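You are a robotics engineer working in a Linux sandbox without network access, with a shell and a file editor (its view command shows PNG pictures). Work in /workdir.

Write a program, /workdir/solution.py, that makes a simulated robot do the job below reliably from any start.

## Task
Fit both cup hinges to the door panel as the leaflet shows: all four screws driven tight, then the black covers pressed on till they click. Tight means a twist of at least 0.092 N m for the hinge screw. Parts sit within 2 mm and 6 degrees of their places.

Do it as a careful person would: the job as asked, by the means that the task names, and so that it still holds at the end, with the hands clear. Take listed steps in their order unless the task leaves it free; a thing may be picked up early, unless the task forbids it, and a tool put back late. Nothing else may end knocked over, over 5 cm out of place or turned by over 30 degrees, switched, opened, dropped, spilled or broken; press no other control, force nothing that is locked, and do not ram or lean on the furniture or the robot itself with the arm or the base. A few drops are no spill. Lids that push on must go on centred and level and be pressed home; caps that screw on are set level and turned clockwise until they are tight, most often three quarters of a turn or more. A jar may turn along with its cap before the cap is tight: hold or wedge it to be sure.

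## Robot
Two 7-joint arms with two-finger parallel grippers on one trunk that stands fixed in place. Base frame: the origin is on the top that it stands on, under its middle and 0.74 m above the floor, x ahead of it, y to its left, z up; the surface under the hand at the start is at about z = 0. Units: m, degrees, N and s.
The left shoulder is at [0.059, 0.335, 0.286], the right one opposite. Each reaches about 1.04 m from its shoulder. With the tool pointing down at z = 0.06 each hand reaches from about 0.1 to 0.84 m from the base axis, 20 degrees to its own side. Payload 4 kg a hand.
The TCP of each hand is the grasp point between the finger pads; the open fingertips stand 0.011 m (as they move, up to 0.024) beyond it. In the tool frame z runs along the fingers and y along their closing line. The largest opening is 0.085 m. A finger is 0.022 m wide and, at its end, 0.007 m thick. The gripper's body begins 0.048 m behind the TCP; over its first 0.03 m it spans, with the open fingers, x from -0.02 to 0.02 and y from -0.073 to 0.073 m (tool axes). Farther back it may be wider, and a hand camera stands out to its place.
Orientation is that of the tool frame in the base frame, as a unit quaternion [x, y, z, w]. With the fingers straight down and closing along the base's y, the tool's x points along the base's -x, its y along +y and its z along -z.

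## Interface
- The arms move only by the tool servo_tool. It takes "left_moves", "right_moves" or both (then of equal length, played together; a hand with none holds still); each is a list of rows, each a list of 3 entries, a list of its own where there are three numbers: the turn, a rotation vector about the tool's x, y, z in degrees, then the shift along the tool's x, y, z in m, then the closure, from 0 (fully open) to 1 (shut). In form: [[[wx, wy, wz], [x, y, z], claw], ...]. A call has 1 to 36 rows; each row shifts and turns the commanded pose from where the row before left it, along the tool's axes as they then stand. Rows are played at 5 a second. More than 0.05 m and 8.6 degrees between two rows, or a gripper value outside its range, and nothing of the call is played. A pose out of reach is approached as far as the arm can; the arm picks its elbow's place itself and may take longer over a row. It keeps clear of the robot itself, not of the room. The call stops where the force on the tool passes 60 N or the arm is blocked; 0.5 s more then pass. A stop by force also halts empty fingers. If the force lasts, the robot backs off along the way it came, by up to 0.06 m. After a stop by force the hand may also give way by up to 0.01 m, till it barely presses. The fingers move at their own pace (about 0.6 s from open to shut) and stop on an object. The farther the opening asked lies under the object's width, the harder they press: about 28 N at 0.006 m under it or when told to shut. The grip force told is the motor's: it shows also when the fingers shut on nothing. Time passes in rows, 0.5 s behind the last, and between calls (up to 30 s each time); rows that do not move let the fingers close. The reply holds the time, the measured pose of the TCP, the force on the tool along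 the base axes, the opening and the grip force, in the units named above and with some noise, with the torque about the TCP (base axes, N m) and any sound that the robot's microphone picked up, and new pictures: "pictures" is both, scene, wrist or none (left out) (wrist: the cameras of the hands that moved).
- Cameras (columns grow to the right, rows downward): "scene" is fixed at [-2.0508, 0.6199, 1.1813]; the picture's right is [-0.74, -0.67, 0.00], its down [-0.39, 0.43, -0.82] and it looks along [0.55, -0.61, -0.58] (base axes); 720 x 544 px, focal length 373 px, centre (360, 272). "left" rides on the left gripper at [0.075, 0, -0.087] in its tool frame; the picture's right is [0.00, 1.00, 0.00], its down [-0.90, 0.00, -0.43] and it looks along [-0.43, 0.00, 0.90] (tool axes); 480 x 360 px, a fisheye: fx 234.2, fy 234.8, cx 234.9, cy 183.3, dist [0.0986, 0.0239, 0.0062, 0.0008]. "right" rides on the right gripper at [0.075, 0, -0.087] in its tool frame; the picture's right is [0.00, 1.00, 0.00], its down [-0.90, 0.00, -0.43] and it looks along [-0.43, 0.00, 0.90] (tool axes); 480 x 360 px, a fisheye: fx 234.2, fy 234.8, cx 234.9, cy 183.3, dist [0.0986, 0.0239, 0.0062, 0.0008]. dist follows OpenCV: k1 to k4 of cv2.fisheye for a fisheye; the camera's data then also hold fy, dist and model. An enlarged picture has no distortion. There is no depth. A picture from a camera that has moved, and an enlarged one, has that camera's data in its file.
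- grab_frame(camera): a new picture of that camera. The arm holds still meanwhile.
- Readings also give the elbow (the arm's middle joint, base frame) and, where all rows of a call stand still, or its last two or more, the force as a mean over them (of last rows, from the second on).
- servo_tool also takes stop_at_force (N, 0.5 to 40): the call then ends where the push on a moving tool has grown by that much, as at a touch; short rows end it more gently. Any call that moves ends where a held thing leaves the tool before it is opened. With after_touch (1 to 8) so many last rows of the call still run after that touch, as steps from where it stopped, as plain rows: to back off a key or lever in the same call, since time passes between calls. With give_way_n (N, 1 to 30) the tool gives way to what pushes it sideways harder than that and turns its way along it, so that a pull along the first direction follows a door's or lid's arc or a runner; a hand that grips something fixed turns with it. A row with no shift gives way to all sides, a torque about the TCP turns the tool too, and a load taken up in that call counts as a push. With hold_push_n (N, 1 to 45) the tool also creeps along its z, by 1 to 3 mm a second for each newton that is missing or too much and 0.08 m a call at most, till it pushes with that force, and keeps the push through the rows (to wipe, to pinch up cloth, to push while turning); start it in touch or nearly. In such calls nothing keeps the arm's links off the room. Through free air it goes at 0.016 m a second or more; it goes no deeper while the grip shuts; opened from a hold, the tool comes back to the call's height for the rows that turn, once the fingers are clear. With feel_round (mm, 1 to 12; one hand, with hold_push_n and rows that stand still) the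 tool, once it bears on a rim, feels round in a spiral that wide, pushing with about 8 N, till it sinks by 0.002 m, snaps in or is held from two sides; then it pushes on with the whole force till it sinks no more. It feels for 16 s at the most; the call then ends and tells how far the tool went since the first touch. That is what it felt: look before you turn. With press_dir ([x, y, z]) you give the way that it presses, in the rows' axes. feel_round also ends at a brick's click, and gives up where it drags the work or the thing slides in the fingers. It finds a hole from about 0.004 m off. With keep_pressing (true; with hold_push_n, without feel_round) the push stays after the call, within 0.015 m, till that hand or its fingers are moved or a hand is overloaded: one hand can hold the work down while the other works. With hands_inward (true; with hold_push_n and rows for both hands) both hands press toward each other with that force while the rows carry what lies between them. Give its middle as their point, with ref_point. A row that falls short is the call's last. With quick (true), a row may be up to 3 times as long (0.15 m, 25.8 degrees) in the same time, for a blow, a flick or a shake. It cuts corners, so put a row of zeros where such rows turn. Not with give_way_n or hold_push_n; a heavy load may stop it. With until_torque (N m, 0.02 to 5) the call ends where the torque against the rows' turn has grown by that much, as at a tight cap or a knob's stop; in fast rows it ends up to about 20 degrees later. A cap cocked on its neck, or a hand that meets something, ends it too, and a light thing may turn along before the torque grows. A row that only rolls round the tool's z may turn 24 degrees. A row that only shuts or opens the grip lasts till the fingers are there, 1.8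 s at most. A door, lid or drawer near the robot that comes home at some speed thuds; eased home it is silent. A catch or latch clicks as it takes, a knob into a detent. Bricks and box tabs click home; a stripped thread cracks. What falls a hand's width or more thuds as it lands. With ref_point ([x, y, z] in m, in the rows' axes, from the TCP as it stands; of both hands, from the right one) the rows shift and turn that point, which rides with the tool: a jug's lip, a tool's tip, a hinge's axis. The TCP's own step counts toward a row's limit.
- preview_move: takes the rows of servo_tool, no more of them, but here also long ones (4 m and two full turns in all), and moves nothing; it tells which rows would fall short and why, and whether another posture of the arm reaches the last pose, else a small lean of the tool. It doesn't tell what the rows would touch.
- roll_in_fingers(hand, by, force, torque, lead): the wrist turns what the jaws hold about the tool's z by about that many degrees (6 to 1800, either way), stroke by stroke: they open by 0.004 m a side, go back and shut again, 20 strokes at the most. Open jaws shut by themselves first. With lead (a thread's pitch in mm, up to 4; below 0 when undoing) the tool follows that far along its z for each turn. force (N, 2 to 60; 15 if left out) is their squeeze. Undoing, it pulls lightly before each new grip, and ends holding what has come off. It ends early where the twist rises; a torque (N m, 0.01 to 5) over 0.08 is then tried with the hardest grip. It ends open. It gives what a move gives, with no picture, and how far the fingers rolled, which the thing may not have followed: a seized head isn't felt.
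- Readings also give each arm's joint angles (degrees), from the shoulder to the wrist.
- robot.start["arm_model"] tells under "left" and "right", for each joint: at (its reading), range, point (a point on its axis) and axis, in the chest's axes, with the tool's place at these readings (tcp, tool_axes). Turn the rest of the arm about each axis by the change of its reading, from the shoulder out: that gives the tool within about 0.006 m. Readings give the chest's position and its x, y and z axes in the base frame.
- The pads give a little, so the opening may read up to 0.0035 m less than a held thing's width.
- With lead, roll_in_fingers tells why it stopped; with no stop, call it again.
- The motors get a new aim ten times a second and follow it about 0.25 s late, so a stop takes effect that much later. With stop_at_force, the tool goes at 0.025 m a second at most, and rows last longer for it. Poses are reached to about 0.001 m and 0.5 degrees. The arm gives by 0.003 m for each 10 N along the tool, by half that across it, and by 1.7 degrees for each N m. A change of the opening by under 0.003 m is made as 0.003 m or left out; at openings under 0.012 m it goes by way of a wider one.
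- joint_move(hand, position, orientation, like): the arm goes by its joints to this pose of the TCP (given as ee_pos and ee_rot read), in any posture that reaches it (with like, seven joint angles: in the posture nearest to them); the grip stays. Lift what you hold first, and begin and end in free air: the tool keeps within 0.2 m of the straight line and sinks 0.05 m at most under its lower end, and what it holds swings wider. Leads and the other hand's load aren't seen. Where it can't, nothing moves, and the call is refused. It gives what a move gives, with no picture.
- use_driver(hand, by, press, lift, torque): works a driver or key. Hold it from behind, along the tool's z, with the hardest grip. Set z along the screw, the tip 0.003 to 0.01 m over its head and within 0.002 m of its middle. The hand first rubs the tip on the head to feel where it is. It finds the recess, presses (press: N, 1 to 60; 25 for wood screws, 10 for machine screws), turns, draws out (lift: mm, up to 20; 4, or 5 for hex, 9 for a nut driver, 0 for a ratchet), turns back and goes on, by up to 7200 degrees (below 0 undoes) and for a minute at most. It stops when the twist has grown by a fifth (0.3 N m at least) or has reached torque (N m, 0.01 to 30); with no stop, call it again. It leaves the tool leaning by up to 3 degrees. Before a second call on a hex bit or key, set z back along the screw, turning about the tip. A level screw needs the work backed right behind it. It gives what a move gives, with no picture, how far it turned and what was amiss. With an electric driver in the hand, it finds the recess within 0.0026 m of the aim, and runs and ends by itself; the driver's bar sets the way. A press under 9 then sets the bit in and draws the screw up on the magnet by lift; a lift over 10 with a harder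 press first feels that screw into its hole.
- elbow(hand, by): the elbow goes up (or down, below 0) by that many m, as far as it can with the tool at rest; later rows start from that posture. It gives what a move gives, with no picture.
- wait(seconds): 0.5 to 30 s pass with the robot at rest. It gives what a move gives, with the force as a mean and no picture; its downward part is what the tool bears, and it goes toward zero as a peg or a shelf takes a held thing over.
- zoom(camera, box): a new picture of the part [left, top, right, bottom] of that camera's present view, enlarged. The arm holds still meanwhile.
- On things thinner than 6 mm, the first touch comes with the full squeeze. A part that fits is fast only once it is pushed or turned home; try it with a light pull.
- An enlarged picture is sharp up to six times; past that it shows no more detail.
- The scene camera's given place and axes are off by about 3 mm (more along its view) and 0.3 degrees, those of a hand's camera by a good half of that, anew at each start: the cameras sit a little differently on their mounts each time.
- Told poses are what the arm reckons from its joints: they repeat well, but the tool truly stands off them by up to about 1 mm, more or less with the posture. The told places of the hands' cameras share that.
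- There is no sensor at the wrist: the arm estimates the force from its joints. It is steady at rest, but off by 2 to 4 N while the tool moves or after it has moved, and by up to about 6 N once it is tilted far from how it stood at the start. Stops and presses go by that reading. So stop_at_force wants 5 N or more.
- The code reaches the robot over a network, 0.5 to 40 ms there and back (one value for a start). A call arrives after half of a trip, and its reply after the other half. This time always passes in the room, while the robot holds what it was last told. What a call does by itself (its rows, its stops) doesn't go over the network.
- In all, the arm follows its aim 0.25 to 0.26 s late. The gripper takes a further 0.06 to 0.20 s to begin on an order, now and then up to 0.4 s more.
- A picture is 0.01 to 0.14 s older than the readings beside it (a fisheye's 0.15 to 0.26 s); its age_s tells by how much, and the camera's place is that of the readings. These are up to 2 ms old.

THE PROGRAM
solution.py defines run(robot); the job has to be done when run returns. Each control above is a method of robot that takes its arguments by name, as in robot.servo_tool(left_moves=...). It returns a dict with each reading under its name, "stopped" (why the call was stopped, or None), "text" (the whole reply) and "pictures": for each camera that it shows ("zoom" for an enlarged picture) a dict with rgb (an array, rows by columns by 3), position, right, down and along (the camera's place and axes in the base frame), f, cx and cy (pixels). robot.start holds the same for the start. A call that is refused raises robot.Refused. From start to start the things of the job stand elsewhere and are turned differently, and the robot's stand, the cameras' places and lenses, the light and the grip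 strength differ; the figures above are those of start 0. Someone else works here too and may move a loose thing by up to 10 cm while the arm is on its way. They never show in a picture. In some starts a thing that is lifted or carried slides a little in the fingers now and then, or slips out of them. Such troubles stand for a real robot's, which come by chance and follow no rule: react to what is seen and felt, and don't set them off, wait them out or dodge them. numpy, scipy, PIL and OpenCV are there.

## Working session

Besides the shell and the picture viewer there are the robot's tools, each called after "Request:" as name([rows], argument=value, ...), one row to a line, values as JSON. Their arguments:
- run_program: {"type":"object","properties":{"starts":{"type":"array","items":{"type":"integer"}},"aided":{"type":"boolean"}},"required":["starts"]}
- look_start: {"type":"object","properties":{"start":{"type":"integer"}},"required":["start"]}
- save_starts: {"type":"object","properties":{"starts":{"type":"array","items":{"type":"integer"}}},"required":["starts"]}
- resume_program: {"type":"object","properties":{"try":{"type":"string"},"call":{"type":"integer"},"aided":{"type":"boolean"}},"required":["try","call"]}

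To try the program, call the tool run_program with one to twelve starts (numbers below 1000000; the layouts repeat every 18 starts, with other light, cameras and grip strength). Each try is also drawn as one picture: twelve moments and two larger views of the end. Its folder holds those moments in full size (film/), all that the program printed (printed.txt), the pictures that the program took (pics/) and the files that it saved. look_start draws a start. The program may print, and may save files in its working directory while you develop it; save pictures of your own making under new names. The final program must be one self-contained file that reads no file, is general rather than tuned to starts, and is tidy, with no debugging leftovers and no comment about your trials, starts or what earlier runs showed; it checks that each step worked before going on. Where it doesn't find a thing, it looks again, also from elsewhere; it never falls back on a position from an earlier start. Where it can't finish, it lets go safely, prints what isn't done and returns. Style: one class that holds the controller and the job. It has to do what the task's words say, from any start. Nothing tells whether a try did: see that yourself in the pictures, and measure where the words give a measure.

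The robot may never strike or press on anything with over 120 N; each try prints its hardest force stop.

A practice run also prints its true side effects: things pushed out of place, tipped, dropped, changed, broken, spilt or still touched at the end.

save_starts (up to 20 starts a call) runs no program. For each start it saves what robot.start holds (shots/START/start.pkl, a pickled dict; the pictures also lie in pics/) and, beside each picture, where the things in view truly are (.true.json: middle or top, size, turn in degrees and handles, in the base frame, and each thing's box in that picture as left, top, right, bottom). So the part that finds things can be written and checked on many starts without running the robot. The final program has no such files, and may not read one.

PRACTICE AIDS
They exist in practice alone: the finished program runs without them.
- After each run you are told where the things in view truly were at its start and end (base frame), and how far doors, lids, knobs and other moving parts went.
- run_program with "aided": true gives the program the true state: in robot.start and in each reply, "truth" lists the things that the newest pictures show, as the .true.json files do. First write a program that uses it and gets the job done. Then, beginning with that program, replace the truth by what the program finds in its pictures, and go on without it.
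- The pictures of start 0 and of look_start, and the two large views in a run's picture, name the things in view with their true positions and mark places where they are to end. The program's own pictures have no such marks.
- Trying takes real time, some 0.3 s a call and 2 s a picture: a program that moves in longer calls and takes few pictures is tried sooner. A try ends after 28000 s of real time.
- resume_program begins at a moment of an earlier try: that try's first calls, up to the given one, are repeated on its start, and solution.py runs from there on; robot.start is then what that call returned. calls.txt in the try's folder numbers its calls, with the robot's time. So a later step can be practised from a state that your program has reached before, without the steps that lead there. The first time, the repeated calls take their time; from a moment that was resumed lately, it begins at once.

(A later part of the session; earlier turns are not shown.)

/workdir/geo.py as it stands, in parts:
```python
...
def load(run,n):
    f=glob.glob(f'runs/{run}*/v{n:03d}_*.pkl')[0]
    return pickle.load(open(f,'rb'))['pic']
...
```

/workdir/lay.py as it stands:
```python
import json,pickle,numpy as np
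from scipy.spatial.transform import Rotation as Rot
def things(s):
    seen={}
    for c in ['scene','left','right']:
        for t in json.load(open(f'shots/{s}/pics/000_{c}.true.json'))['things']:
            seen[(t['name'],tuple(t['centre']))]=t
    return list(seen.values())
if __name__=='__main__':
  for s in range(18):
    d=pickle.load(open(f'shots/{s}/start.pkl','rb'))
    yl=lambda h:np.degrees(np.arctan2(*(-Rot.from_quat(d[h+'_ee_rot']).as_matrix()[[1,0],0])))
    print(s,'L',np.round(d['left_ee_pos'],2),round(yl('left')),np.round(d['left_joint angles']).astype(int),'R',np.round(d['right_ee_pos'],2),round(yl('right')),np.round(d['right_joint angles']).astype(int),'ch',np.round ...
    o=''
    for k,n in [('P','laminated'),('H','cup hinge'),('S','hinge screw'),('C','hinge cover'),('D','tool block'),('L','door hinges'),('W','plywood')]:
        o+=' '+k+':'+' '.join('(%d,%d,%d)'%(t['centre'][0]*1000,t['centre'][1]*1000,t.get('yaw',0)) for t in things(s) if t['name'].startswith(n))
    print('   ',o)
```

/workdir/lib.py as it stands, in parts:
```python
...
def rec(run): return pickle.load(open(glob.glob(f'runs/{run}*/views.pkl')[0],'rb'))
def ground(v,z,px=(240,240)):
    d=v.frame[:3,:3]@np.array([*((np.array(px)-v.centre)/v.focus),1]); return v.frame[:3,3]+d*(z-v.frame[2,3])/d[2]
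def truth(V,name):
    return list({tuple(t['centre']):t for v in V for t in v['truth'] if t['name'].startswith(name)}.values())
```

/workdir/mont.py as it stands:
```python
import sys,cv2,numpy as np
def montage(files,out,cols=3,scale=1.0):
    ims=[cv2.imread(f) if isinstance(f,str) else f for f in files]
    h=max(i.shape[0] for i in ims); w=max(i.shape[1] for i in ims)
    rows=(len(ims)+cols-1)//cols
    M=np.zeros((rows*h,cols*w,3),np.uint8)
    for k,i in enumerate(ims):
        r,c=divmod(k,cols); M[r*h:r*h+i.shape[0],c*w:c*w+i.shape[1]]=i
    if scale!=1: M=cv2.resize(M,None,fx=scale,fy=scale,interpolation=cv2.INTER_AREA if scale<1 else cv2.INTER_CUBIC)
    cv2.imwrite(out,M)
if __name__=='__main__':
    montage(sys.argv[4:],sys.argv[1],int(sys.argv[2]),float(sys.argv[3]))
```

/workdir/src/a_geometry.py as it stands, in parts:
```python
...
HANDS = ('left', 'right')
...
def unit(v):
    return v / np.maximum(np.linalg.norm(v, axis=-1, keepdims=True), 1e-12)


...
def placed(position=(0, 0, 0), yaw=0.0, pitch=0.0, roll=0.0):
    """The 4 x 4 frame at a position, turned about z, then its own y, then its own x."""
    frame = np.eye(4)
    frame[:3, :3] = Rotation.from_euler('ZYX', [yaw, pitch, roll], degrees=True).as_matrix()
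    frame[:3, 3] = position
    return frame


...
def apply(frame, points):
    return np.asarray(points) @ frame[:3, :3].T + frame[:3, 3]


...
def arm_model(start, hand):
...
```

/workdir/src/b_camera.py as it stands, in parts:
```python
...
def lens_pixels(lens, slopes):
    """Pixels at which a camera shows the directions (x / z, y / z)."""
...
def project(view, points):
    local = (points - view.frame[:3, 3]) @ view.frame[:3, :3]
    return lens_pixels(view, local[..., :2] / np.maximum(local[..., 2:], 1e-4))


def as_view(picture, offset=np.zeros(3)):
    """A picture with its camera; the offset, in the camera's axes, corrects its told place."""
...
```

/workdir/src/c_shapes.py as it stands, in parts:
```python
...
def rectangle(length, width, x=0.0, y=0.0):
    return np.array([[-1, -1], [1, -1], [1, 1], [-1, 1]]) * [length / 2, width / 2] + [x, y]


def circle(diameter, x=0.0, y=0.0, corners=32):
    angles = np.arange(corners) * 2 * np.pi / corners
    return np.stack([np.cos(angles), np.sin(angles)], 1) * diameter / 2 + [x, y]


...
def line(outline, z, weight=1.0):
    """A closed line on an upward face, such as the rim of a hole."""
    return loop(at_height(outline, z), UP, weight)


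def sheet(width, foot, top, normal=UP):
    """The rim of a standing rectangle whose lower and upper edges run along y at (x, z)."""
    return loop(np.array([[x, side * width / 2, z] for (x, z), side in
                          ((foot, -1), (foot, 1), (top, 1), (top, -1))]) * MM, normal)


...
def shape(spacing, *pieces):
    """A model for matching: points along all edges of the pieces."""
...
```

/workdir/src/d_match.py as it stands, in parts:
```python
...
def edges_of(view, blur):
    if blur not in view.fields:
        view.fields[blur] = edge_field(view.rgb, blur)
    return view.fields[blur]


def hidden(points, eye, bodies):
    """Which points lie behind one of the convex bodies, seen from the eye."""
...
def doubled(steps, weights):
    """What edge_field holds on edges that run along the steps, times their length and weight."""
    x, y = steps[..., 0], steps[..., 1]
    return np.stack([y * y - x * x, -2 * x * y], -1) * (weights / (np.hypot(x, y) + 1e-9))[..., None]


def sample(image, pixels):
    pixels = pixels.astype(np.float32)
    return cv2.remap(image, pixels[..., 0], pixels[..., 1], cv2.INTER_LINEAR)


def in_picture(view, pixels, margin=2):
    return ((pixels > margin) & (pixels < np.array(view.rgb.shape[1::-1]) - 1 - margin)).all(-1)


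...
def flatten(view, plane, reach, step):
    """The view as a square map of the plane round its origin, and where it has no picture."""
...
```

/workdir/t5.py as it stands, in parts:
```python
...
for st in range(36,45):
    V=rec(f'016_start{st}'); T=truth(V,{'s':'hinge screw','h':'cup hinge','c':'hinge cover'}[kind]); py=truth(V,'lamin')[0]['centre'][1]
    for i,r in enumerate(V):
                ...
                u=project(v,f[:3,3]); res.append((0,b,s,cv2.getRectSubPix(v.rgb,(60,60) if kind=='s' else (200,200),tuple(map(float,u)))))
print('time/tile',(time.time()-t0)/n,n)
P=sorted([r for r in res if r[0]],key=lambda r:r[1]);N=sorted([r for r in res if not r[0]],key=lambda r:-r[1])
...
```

View /workdir/pics/m1.png

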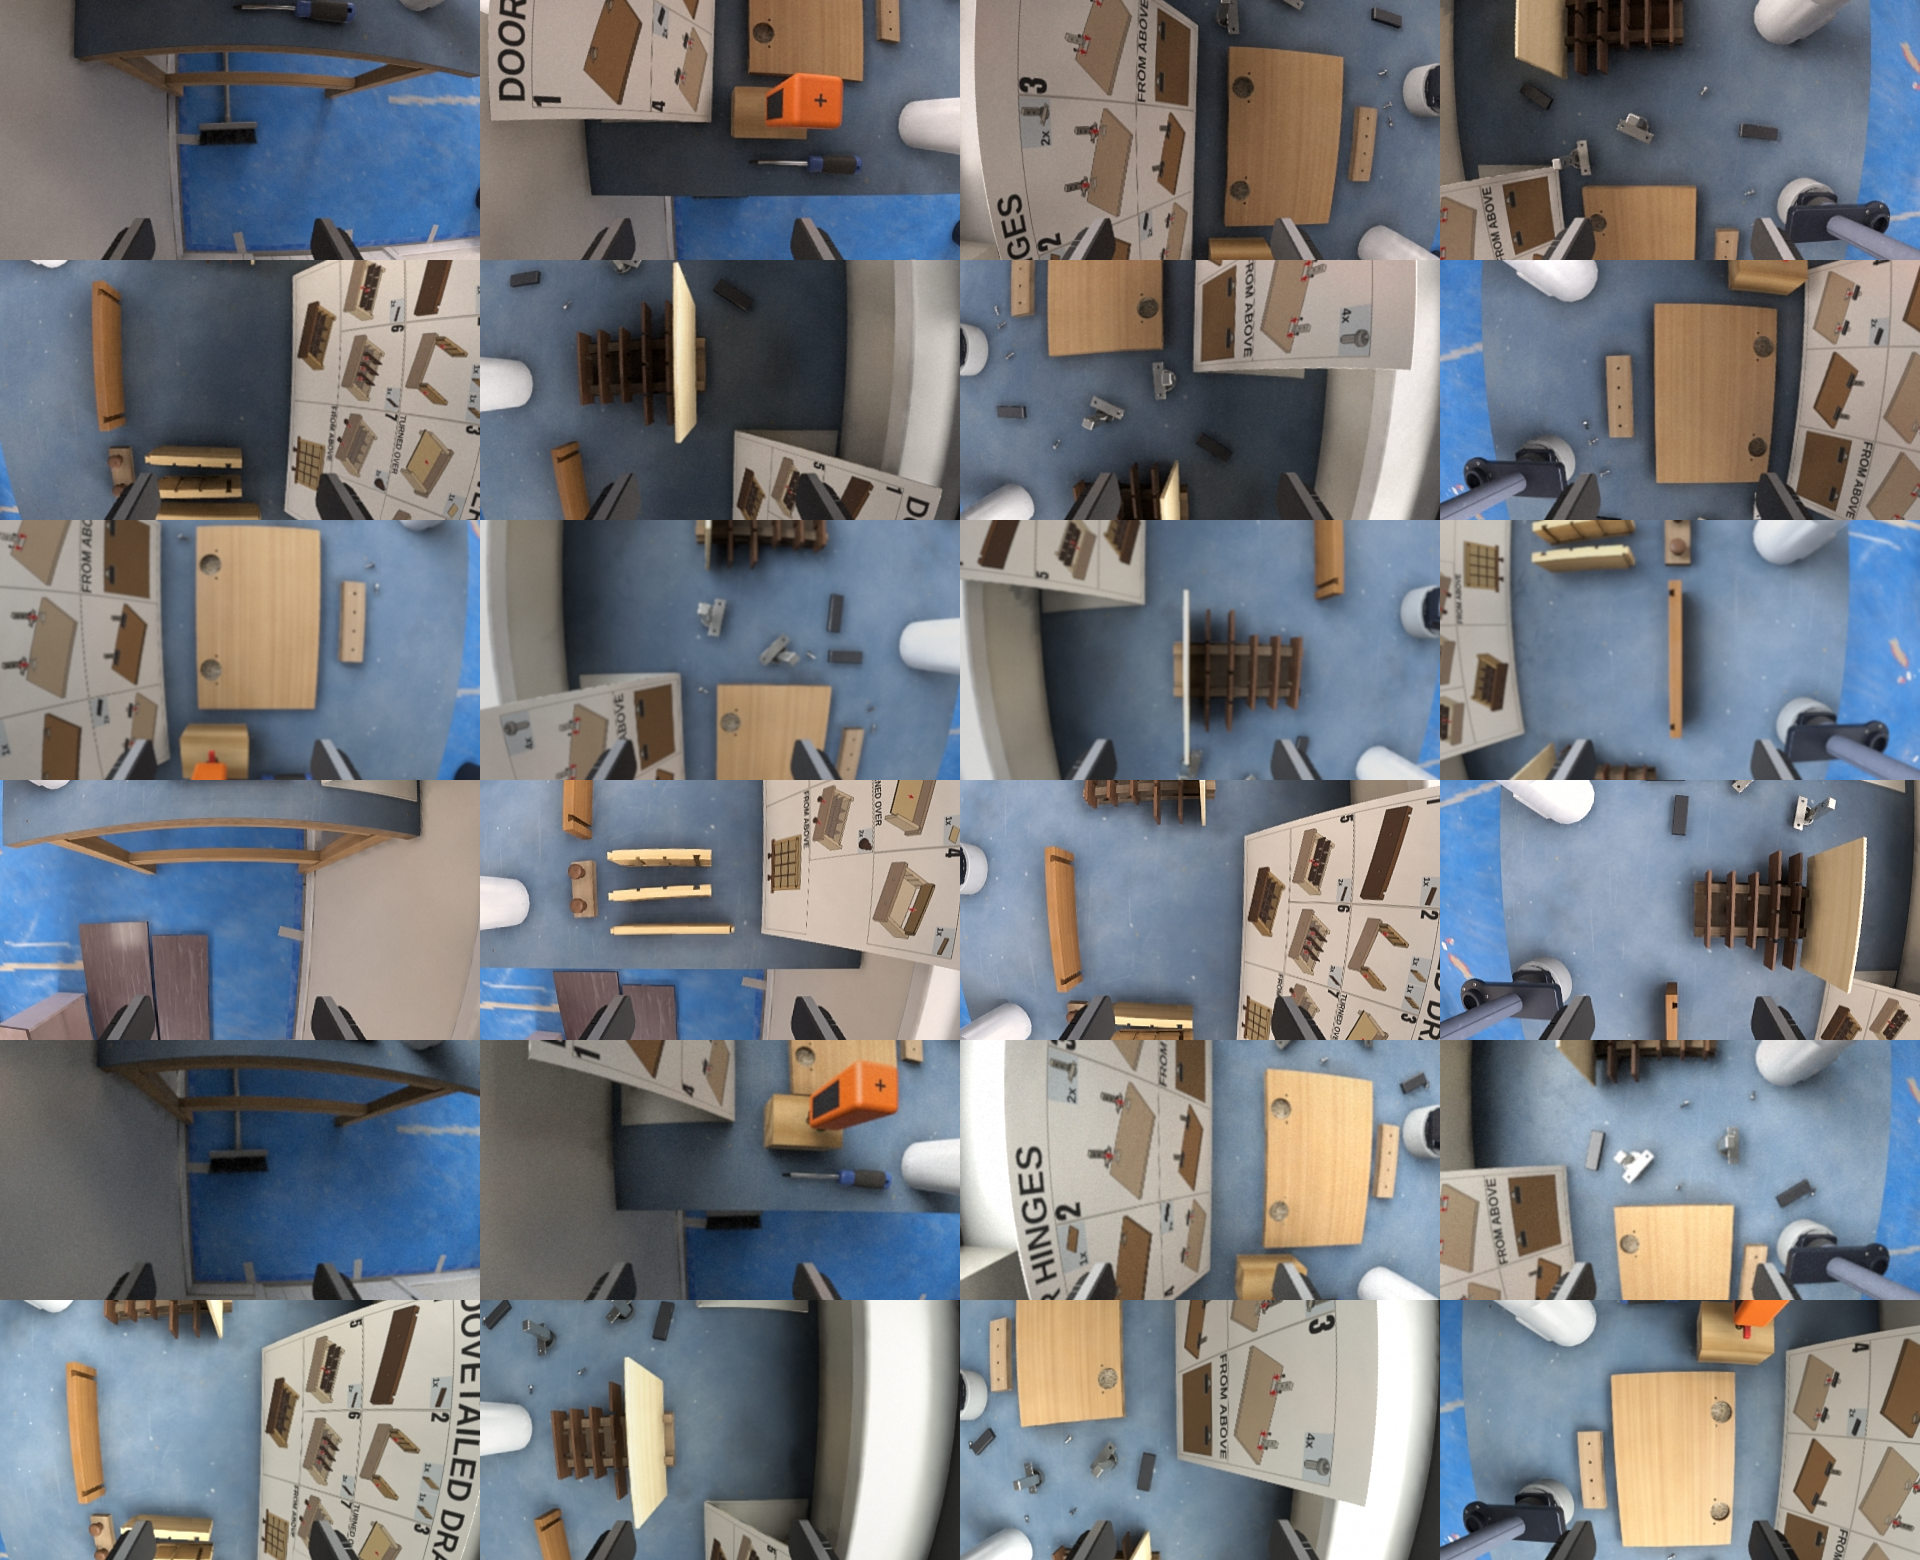

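```bash
cd /workdir && python - <<'E'
from lib import *
import lay
for s in range(18):
    T=lay.things(s)
    if s<9: T+=[t for v in rec(f'016_start{36+s}') for t in v['truth']]
    g=lambda n:next((t for t in T if t['name'].startswith(n)),None)
    P=np.array(g('lamin')['centre'][:2]);o=f'{s} P{(P*1000).round()}'
    for n in ('door hinges','plywood','tool block','screw block','dovetailed','cross screwd'):
        t=g(n); o+=f' {n[:5]} '+(f"{((np.array(t['centre'][:2])-P)*1000).round()} {t['yaw']:.0f}" if t else '-')
    print(o)
d=pickle.load(open('shots/0/start.pkl','rb'))
for h in HANDS:
    a=arm_model(d,h); print(np.degrees(a.limits).round().tolist(),a.points)
V=rec('016_start36'); v=[as_view(r['pic']) for r in V if r['tag']=='wide']
ims=[cv2.resize(v[3].rgb[130:300,310:480,::-1],None,fx=3,fy=3,interpolation=cv2.INTER_CUBIC),cv2.resize(v[7].rgb[130:300,0:170,::-1],None,fx=3,fy=3,interpolation=cv2.INTER_CUBIC),cv2.imread('runs/016_start36/film/00_0s.png')]
montage(ims,'pics/m1.png',3,1.0)
E
```

```text
0 P[305. 115.] door  [251.  18.] -92 plywo [ 117. -435.] -90 tool  [ 75. 218.] 0 screw [-160.    0.] -90 dovet [ 284. -755.] -90 cross [ -5. 298.] 0
1 P[401.  49.] door  [215.  -2.] -90 plywo [  71. -419.] -90 tool  [ 29. 234.] 0 screw [-206.   16.] -90 dovet [ 238. -739.] -90 cross [-51. 314.] 0
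2 P[349.  68.] door  [280.  -3.] -90 plywo [ 123. -438.] -90 tool  [ 81. 215.] 0 screw [-154.   -3.] -90 dovet [ 290. -758.] -90 cross [  1. 295.] 0
3 P[391.  69.] door  [238.  -4.] -90 plywo [  81. -439.] -90 tool  [ 39. 214.] 0 screw [-196.   -4.] -90 dovet [ 248. -759.] -90 cross [-41. 294.] 0
4 P[341. 177.] door  [240. -69.] -88 plywo [ 131. -447.] -90 tool  [ 89. 206.] 0 screw [-146.  -12.] -90 dovet [ 298. -767.] -90 cross [  9. 286.] 0
5 P[359. 565.] door  [259.  41.] -90 plywo [ 113. -435.] -90 tool  [ 71. 218.] 0 screw [-164.    0.] -90 dovet [ 280. -755.] -90 cross [ -9. 298.] 0
6 P[355.  65.] door  [271.   6.] -89 plywo [ 117. -435.] -90 tool  [ 75. 218.] 0 screw [-160.    0.] -90 dovet [ 284. -755.] -90 cross [ -5. 298.] 0
7 P[240.  76.] door  [289. -11.] -90 plywo [ 132. -446.] -90 tool  [ 90. 207.] 0 screw [-145.  -11.] -90 dovet [ 299. -766.] -90 cross [ 10. 287.] 0
8 P[297. 123.] door  [282.  -8.] -90 plywo [ 125. -443.] -90 tool  [ 83. 210.] 0 screw [-152.   -8.] -90 dovet [ 292. -763.] -90 cross [  3. 290.] 0
9 P[331.  83.] door  [294.  20.] -89 plywo [ 141. -453.] -90 tool  - screw - dovet - cross -
10 P[386.  63.] door  - plywo [  86. -433.] -90 tool  - screw - dovet - cross -
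11 P[348.  57.] door  [259.  96.] -88 plywo [ 124. -427.] -90 tool  - screw - dovet - cross -
12 P[344.  69.] door  [269.  -1.] -86 plywo [ 128. -439.] -90 tool  [ 86. 214.] 0 screw - dovet - cross -
13 P[371. 142.] door  - plywo [ 101. -412.] -90 tool  - screw - dovet - cross -
14 P[359.  72.] door  [241.  50.] -89 plywo [ 113. -442.] -90 tool  - screw - dovet - cross -
15 P[335. 107.] door  [241.   3.] -89 plywo [  87. -427.] -90 tool  - screw - dovet - cross -
16 P[363.  71.] door  - plywo [ 109. -441.] -90 tool  - screw - dovet - cross -
17 P[355.  65.] door  - plywo [ 117. -435.] -90 tool  - screw - dovet - cross -
[[-175.0, 175.0], [-126.0, 126.0], [-175.0, 175.0], [2.0, 145.0], [-175.0, 175.0], [-117.0, 117.0], [-175.0, 175.0]] [[0.0601 0.3299 0.1576]
 [0.0591 0.3352 0.2859]
 [0.176  0.3641 0.4586]
 [0.2913 0.3815 0.6337]
 [0.4544 0.2633 0.5796]
 [0.5385 0.2056 0.5508]
 [0.5385 0.2054 0.3833]]
[[-175.0, 175.0], [-126.0, 126.0], [-175.0, 175.0], [2.0, 145.0], [-175.0, 175.0], [-117.0, 117.0], [-175.0, 175.0]] [[ 0.0603 -0.3301  0.1576]
 [ 0.0565 -0.3339  0.2859]
 [ 0.1391 -0.4263  0.456 ]
 [ 0.2229 -0.5105  0.6298]
 [ 0.3755 -0.3684  0.6264]
 [ 0.4547 -0.2981  0.6227]
 [ 0.4548 -0.2979  0.4553]]
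```

View /workdir/pics/m1.png

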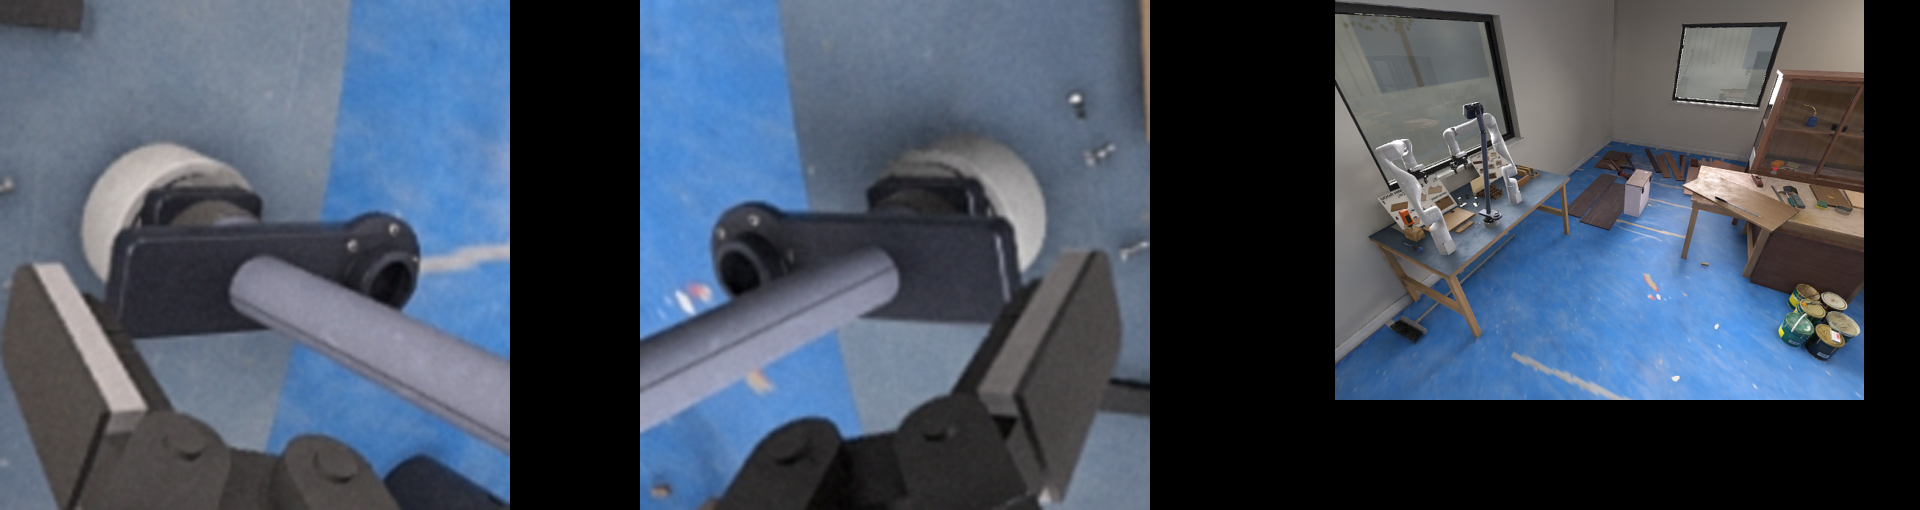

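```bash
cd /workdir && cat > t7.py <<'E'
from lib import *
def ray(v,px):
    r=optimize.least_squares(lambda s: lens_pixels(v,s)-np.array(px),[0.1,0.1]).x
    return v.frame[:3,3], unit(v.frame[:3,:3]@np.array([*r,1]))
def tri(rs):
    A=sum(np.eye(3)-np.outer(d,d) for o,d in rs); b=sum((np.eye(3)-np.outer(d,d))@o for o,d in rs); return np.linalg.solve(A,b)
def at(v,px,z):
    o,d=ray(v,px); return o+d*(z-o[2])/d[2]
if __name__=='__main__':
    V=rec('016_start36'); v=[as_view(r['pic']) for r in V if r['tag']=='wide']
    p=tri([ray(v[3],(393.3,225)),ray(v[7],(80,220.7))]); print('pole',p)
    z=p[2]
    for k,px in ((3,(351,207)),(3,(346,242)),(3,(450,215)),(7,(121.7,205)),(7,(126,236)),(7,(24,210))): print(at(v[k],px,z))
    print('foot',at(v[3],(337,205),0),at(v[3],(364,177),0),at(v[7],(135,203),0))
E
python t7.py
cat > t6.py <<'E'
from lib import *
def sweep2(model, views, places, yaws, blur):
    scores = np.zeros((len(yaws),) + places.shape[:2])
    kept = slice(None, None, max(1, len(model.points) // 120))
    for score, yaw in zip(scores, yaws):
        turn, found, total = placed(yaw=yaw), 0.0, 0.0
        points = places.reshape(-1, 1, 3) + apply(turn, model.points[kept])
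        for view in views:
            pixels = project(view, points)
            wanted = doubled(project(view, points + apply(turn, model.steps[kept])) - pixels,
                             in_picture(view, pixels)*model.weights[kept])
            wanted = unit(wanted)*model.weights[kept][:,None]
            found = found + (sample(edges_of(view, blur), pixels) * wanted).sum((1, 2))
            total = total + np.linalg.norm(wanted, axis=2).sum(1)
        score[:] = (found / (total + 0.2 * total.max())).reshape(score.shape)
    crests = np.argwhere(scores == ndimage.maximum_filter(scores, 9))
    crests = crests[np.argsort(-scores[tuple(crests.T)])[:3]]
    return [(placed(places[row, column], yaws[k]),scores[k,row,column]) for k, row, column in crests]
TOP=shape(4,line(rectangle(105,70),70),line(rectangle(40,40),226),*[sheet(40,(20*k,94),(20*k,224)) for k in (-1,1)])
SB=shape(4,line(rectangle(40,136),16))
for st in range(36,45)[int(sys.argv[1])::2]:
    V=rec(f'016_start{st}'); W=[as_view(r['pic']) for r in V if r['tag']=='wide']
    for v in W: v.rgb=v.rgb[:205]
    P=np.array(truth(V,'lamin')[0]['centre'][:2]); print(st)
    for name,m,tn,yaws,c,r,off in (('leaf',LEAFLET,'door hinges',(-3,0,3),(.26,.01),(.08,.14),0),('rack',RACK,'plywood',(0,),(.03,-.435),(.1,.1),.087),('block',TOP,'tool block',(0,),(.07,.21),(.12,.1),0),('sb',SB,'screw block',(0,),(-.165,0),(.1,.1),0)):
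        x,y=np.meshgrid(np.arange(-r[0],r[0],.004),np.arange(-r[1],r[1],.004)); G=np.dstack([x+P[0]+c[0],y+P[1]+c[1],0*x])
        t=time.time(); R=sweep2(m,W,G,yaws,1.5)
        T=truth(V,tn)[0]; print('   ',name,[((g[:2,3]*1000-np.array(T['centre'][:2])*1000+[off*1000,0]).round().astype(int).tolist(),round(float(s),2)) for g,s in R],round(time.time()-t,1))
E
(python t6.py 0 > /tmp/a.txt & python t6.py 1 > /tmp/b.txt; wait; cat /tmp/a.txt /tmp/b.txt)
```

```text
pole [-0.002   0.0035  0.1015]
[ 0.0748 -0.0277  0.1015]
[0.0745 0.0277 0.1015]
[-0.1198 -0.0072  0.1015]
[0.0763 0.0311 0.1015]
[ 0.0759 -0.0176  0.1015]
[-0.1145  0.0171  0.1015]
foot [0.0494 0.0037 0.    ] [-0.0004 -0.0501  0.    ] [0.0497 0.0007 0.    ]
36
    leaf [([1, 0], 0.36), ([-39, 4], 0.25), ([-3, -132], 0.22)] 3.9
    rack [([4, 4], 0.26), ([-32, 8], 0.21), ([36, 4], 0.18)] 1.2
    block [([3, 0], 0.27), ([39, 0], 0.17), ([-9, 40], 0.15)] 1.7
    sb [([-1, 0], 0.48), ([39, 0], 0.46), ([79, -84], 0.29)] 0.8
38
    leaf [([0, 1], 0.37), ([-84, 13], 0.26), ([0, 129], 0.23)] 4.0
    rack [([2, -1], 0.25), ([34, -1], 0.2), ([70, -1], 0.17)] 1.4
    block [([1, 3], 0.19), ([41, 3], 0.12), ([-39, 91], 0.12)] 1.3
    sb [([-3, -5], 0.43), ([-43, -5], 0.22), ([69, 79], 0.22)] 0.5
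40
    leaf [([4, -1], 0.31), ([-36, -1], 0.23), ([0, 135], 0.2)] 2.8
    rack [([2, 4], 0.29), ([-34, 4], 0.22), ([34, 0], 0.21)] 1.0
    block [([5, 0], 0.18), ([-39, -16], 0.14), ([1, 28], 0.12)] 1.5
    sb [([1, 0], 0.51), ([69, -72], 0.24), ([65, -8], 0.24)] 0.8
42
    leaf [([1, 0], 0.41), ([-3, 132], 0.25), ([1, -48], 0.24)] 3.5
    rack [([0, 8], 0.28), ([-36, -4], 0.17), ([36, -24], 0.17)] 1.0
    block [([-1, 0], 0.22), ([-1, 40], 0.13), ([39, 4], 0.12)] 1.3
    sb [([-1, 0], 0.6), ([39, -4], 0.37), ([-41, 0], 0.24)] 0.6
44
    leaf [([-2, -2], 0.36), ([-2, 130], 0.22), ([-2, -46], 0.2)] 3.2
    rack [([0, 0], 0.3), ([-40, -8], 0.19), ([36, 12], 0.17)] 1.0
    block [([-1, 0], 0.22), ([35, 0], 0.15), ([3, 40], 0.13)] 1.7
    sb [([-1, 0], 0.54), ([71, 88], 0.27), ([67, -72], 0.26)] 0.7
37
    leaf [([1, -4], 0.5), ([1, 136], 0.31), ([89, -40], 0.1)] 4.1
    rack [([2, -4], 0.27), ([34, 4], 0.22), ([-38, 8], 0.19)] 1.2
    block [([1, 0], 0.29), ([41, 0], 0.15), ([1, 36], 0.11)] 1.3
    sb [([1, 0], 0.49), ([125, -96], 0.29), ([125, -4], 0.27)] 0.6
39
    leaf [([2, -2], 0.45), ([2, 130], 0.3), ([90, -14], 0.14)] 4.1
    rack [([0, 8], 0.26), ([36, 8], 0.2), ([-36, -4], 0.19)] 1.3
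    block [([-1, 4], 0.18), ([-13, 92], 0.13), ([39, -12], 0.11)] 1.7
    sb [([-1, 4], 0.46), ([51, -4], 0.22), ([-41, 4], 0.18)] 0.7
41
    leaf [([1, 17], 0.35), ([-59, -3], 0.26), ([1, 73], 0.22)] 4.1
    rack [([-4, 4], 0.26), ([32, 8], 0.17), ([-40, 8], 0.14)] 1.4
    block [([-105, -44], 0.2), ([-37, -44], 0.17), ([-29, -96], 0.07)] 1.7
    sb [([3, 0], 0.59), ([43, 0], 0.41), ([83, -84], 0.29)] 0.5
43
    leaf [([-1, -7], 0.38), ([-1, 133], 0.26), ([-1, 61], 0.25)] 2.8
    rack [([1, -5], 0.26), ([37, 7], 0.16), ([-35, -9], 0.15)] 0.9
    block [([0, 3], 0.16), ([-132, 99], 0.16), ([0, 39], 0.14)] 1.2
    sb [([0, -1], 0.51), ([60, 91], 0.29), ([64, -73], 0.29)] 0.5
```

```bash
cd /workdir && cat > t8.py <<'E'
from lib import *
def specks(view, plane, reach, step=0.0005, a=6.0, k=1.0, med=37):
    rgb, blank = flatten(view, plane, reach, step)
    soft = cv2.GaussianBlur(rgb, (0, 0), 1.0)
    odd = np.abs(np.log((soft + np.float32(25)) / (cv2.medianBlur(soft, med) + np.float32(25)))).mean(2)
    odd = np.minimum(odd, 0.5)
    ring = cv2.circle(np.zeros((81, 81), np.float32), (40, 40), 32, 1, 14)
    score = cv2.GaussianBlur(odd, (0, 0), a) - k * cv2.filter2D(odd, -1, ring / ring.sum())
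    score[ndimage.binary_dilation(blank, iterations=14)] = 0
    crests = np.argwhere((score == ndimage.maximum_filter(score, 21)) & (score > 0.02))
    half = len(score) // 2
    return [(score[r, c], apply(plane, [(c - half) * step, (r - half) * step, 0])) for r, c in crests]
def boxfaces(c, size, yaw):
    R=placed(yaw=yaw)[:3,:3].T; n=np.vstack([R,-R]); return np.column_stack([n,-n@c-np.tile(size,2)/2])
res=[];t0=time.time();n=0
kw=eval(sys.argv[1]) if len(sys.argv)>1 else {}
for st in range(36,45):
    V=rec(f'016_start{st}'); T=truth(V,'hinge screw'); P=truth(V,'lamin')[0]; py=P['centre'][1]
    B=[]
    for name in ('cup hinge','tool block','screw block','electric cross screwdriver','door hinges','divider rack','cross screwd','hinge cover','lamin'):
        for t in truth(V,name):
            if 'size' in t:
                size=np.array(t['size'])+.008
                if name=='divider rack': size=np.array([.2,.23,.11])
                if name=='cup hinge': size=np.array([.07,.045,.08])
                B.append(boxfaces(np.array(t['centre']),size,t['yaw']))
    for t in truth(V,'plywood'): B.append(boxfaces(np.array(t['centre']),np.array([.2,.02,.16]),t['yaw']))
    B+=[boxfaces(np.array([0,0,.05]),np.array([.11,.11,.11]),0),boxfaces(np.array([-.02,0,.09]),np.array([.21,.09,.04]),0),boxfaces(np.array([0,0,.4]),np.array([.05,.05,.8]),0)]+[boxfaces(np.array([.06,.33*k,.2]),np.array([.11,.11,.4]),0) for k in (1,-1)]
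    for i,r in enumerate(V):
        if r['tag']!='tile': continue
        v=as_view(r['pic']); c=ground(v,0.004)
        if not(-0.45<c[1]-py<0.35 and c[0]<0.62): continue
        n+=1
        S=specks(v,placed(c),.15,**kw)
        S=[(s,p) for s,p in S if -.05<p[0]<.6 and -.37<p[1]-py<.27 and not hidden(p[None],v.frame[:3,3],B)[0]]
        crop=lambda p:cv2.getRectSubPix(v.rgb,(80,80),tuple(map(float,project(v,p))))
        for t in T:
            p=np.array([*t['centre'][:2],0.004])
            if in_picture(v,project(v,p),25) and not hidden(p[None],v.frame[:3,3],B)[0]:
                g=[(s,np.linalg.norm(q-p)) for s,q in S if np.linalg.norm(q-p)<.012]
                s,e=max(g,default=(0,0)); res.append((1,s,e,crop(p)))
        for s,q in S:
            if min(np.linalg.norm(q[:2]-t['centre'][:2]) for t in T)>.02: res.append((0,s,0,crop(q)))
print('time/tile',(time.time()-t0)/n,n)
P=sorted([r for r in res if r[0]],key=lambda r:r[1]);N=sorted([r for r in res if not r[0]],key=lambda r:-r[1])
print('true',len(P),np.round([r[1] for r in P],2).tolist()[::2]);print('false',len(N),np.round([r[1] for r in N[:60]],2).tolist()[::2])
ims=[]
for r in P[:20]+N[:20]:
    im=cv2.resize(r[3][...,::-1],(130,130),interpolation=cv2.INTER_CUBIC);cv2.putText(im,'%.2f %.0f'%(r[1],r[2]*1000),(2,12),0,.45,(0,255,255),1);ims.append(im)
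montage(ims,f'pics/m1.png',10)
E
python t8.py
```

```text
time/tile 0.10356007204945064 311
true 118 [0.14000000059604645, 0.1599999964237213, 0.17000000178813934, 0.17000000178813934, 0.18000000715255737, 0.18000000715255737, 0.1899999976158142, 0.1899999976158142, 0.1899999976158142, 0.1899999976158142, 0.1899999976158142, 0.1899999976158142, 0.20000000298023224, 0.20000000298023224, 0.20000000298023224, 0.20000000298023224, 0.20000000298023224, 0.20000000298023224, 0.20000000298023224, 0.20999999344348907, 0.20999999344348907, 0.20999999344348907, 0.20999999344348907, 0.20999999344348907, 0.20999999344348907, 0.20999999344348907, 0.20999999344348907, 0.2199999988079071, 0.2199999988079071, 0.2199999988079071, 0.2199999988079071, 0.2199999988079071, 0.2199999988079071, 0.2199999988079071, 0.23000000417232513, 0.23000000417232513, 0.23999999463558197, 0.23999999463558197, 0.23999999463558197, 0.23999999463558197, 0.23999999463558197, 0.25, 0.25, 0.25, 0.25, 0.27000001072883606, 0.27000001072883606, 0.2800000011920929, 0.2800000011920929, 0.2800000011920929, 0.2800000011920929, 0.28999999165534973, 0.28999999165534973, 0.28999999165534973, 0.30000001192092896, 0.30000001192092896, 0.30000001192092896, 0.3100000023841858, 0.3199999928474426]
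false 841 [0.3400000035762787, 0.3100000023841858, 0.28999999165534973, 0.27000001072883606, 0.25, 0.23999999463558197, 0.23999999463558197, 0.23000000417232513, 0.23000000417232513, 0.23000000417232513, 0.23000000417232513, 0.2199999988079071, 0.2199999988079071, 0.2199999988079071, 0.2199999988079071, 0.2199999988079071, 0.20999999344348907, 0.20999999344348907, 0.20999999344348907, 0.20999999344348907, 0.20999999344348907, 0.20999999344348907, 0.20999999344348907, 0.20999999344348907, 0.20000000298023224, 0.20000000298023224, 0.20000000298023224, 0.20000000298023224, 0.1899999976158142, 0.1899999976158142]
```

View /workdir/pics/m1.png

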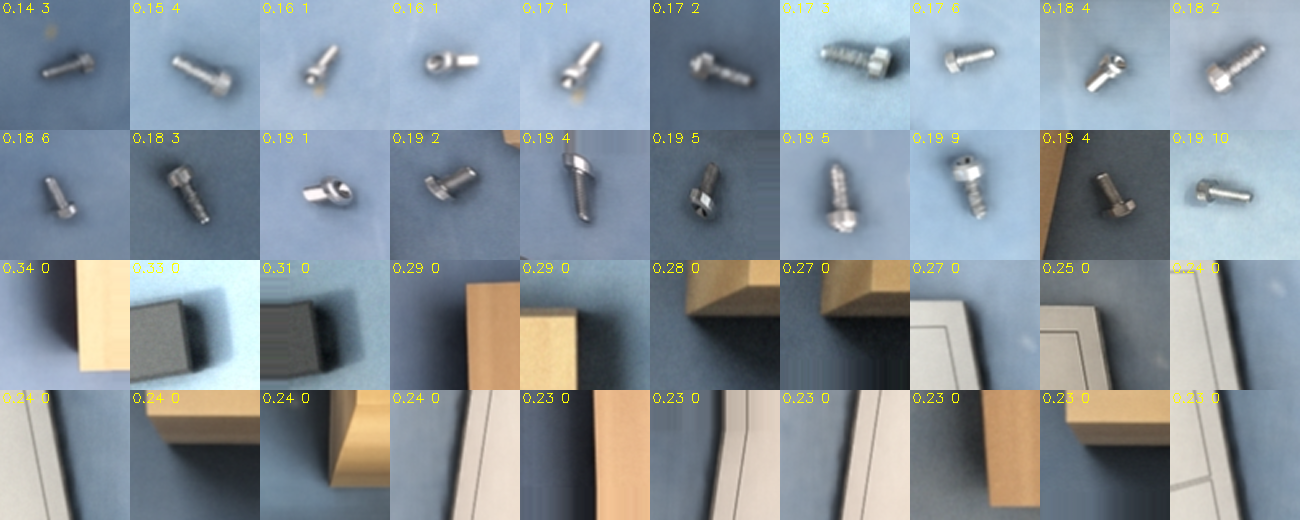

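```bash
cd /workdir && python - <<'E'
s=open('t8.py').read()
a=s.index('    soft = cv2'); b=s.index('    score[ndimage')
s=s[:a]+'''    soft = np.log(cv2.GaussianBlur(rgb, (0, 0), 1.0) + np.float32(25))
    odd = np.min([np.abs(soft - np.roll(soft, shift, (0, 1))).mean(2) for shift in np.rint(circle(2*med, corners=24)).astype(int)], 0)
    score = cv2.GaussianBlur(np.minimum(odd, k), (0, 0), a)
'''+s[b:]
s=s.replace("np.round([r[1] for r in P],2).tolist()[::2]","[round(float(r[1]),2) for r in P[:40:2]]").replace("np.round([r[1] for r in N[:60]],2).tolist()[::2]","[round(float(r[1]),2) for r in N[:40:2]]")
open('t8.py','w').write(s)
E
python t8.py "dict(k=.15,med=30,a=6)" & python t8.py "dict(k=.15,med=18,a=3,step=.001)"; wait;  python t8.py "dict(k=.25,med=34,a=6)"
```

```text
time/tile 0.0711386226764446 311
true 118 [0.03, 0.08, 0.09, 0.09, 0.09, 0.09, 0.1, 0.1, 0.1, 0.1, 0.1, 0.11, 0.11, 0.11, 0.11, 0.11, 0.11, 0.11, 0.11, 0.11]
false 700 [0.14, 0.12, 0.11, 0.11, 0.11, 0.1, 0.1, 0.1, 0.1, 0.1, 0.1, 0.1, 0.1, 0.09, 0.09, 0.09, 0.09, 0.09, 0.09, 0.09]
time/tile 0.29009722743387006 311
true 118 [0.09, 0.09, 0.1, 0.1, 0.1, 0.1, 0.1, 0.1, 0.1, 0.1, 0.1, 0.11, 0.11, 0.11, 0.11, 0.11, 0.11, 0.11, 0.11, 0.11]
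false 937 [0.13, 0.13, 0.13, 0.12, 0.12, 0.12, 0.11, 0.11, 0.1, 0.09, 0.09, 0.09, 0.09, 0.09, 0.09, 0.08, 0.08, 0.08, 0.08, 0.08]
time/tile 0.28539683657827103 311
true 118 [0.11, 0.13, 0.13, 0.14, 0.14, 0.14, 0.14, 0.15, 0.15, 0.15, 0.15, 0.15, 0.15, 0.15, 0.15, 0.16, 0.16, 0.16, 0.16, 0.16]
false 998 [0.21, 0.2, 0.18, 0.16, 0.15, 0.13, 0.12, 0.11, 0.11, 0.11, 0.1, 0.1, 0.1, 0.1, 0.1, 0.1, 0.09, 0.09, 0.09, 0.09]
```

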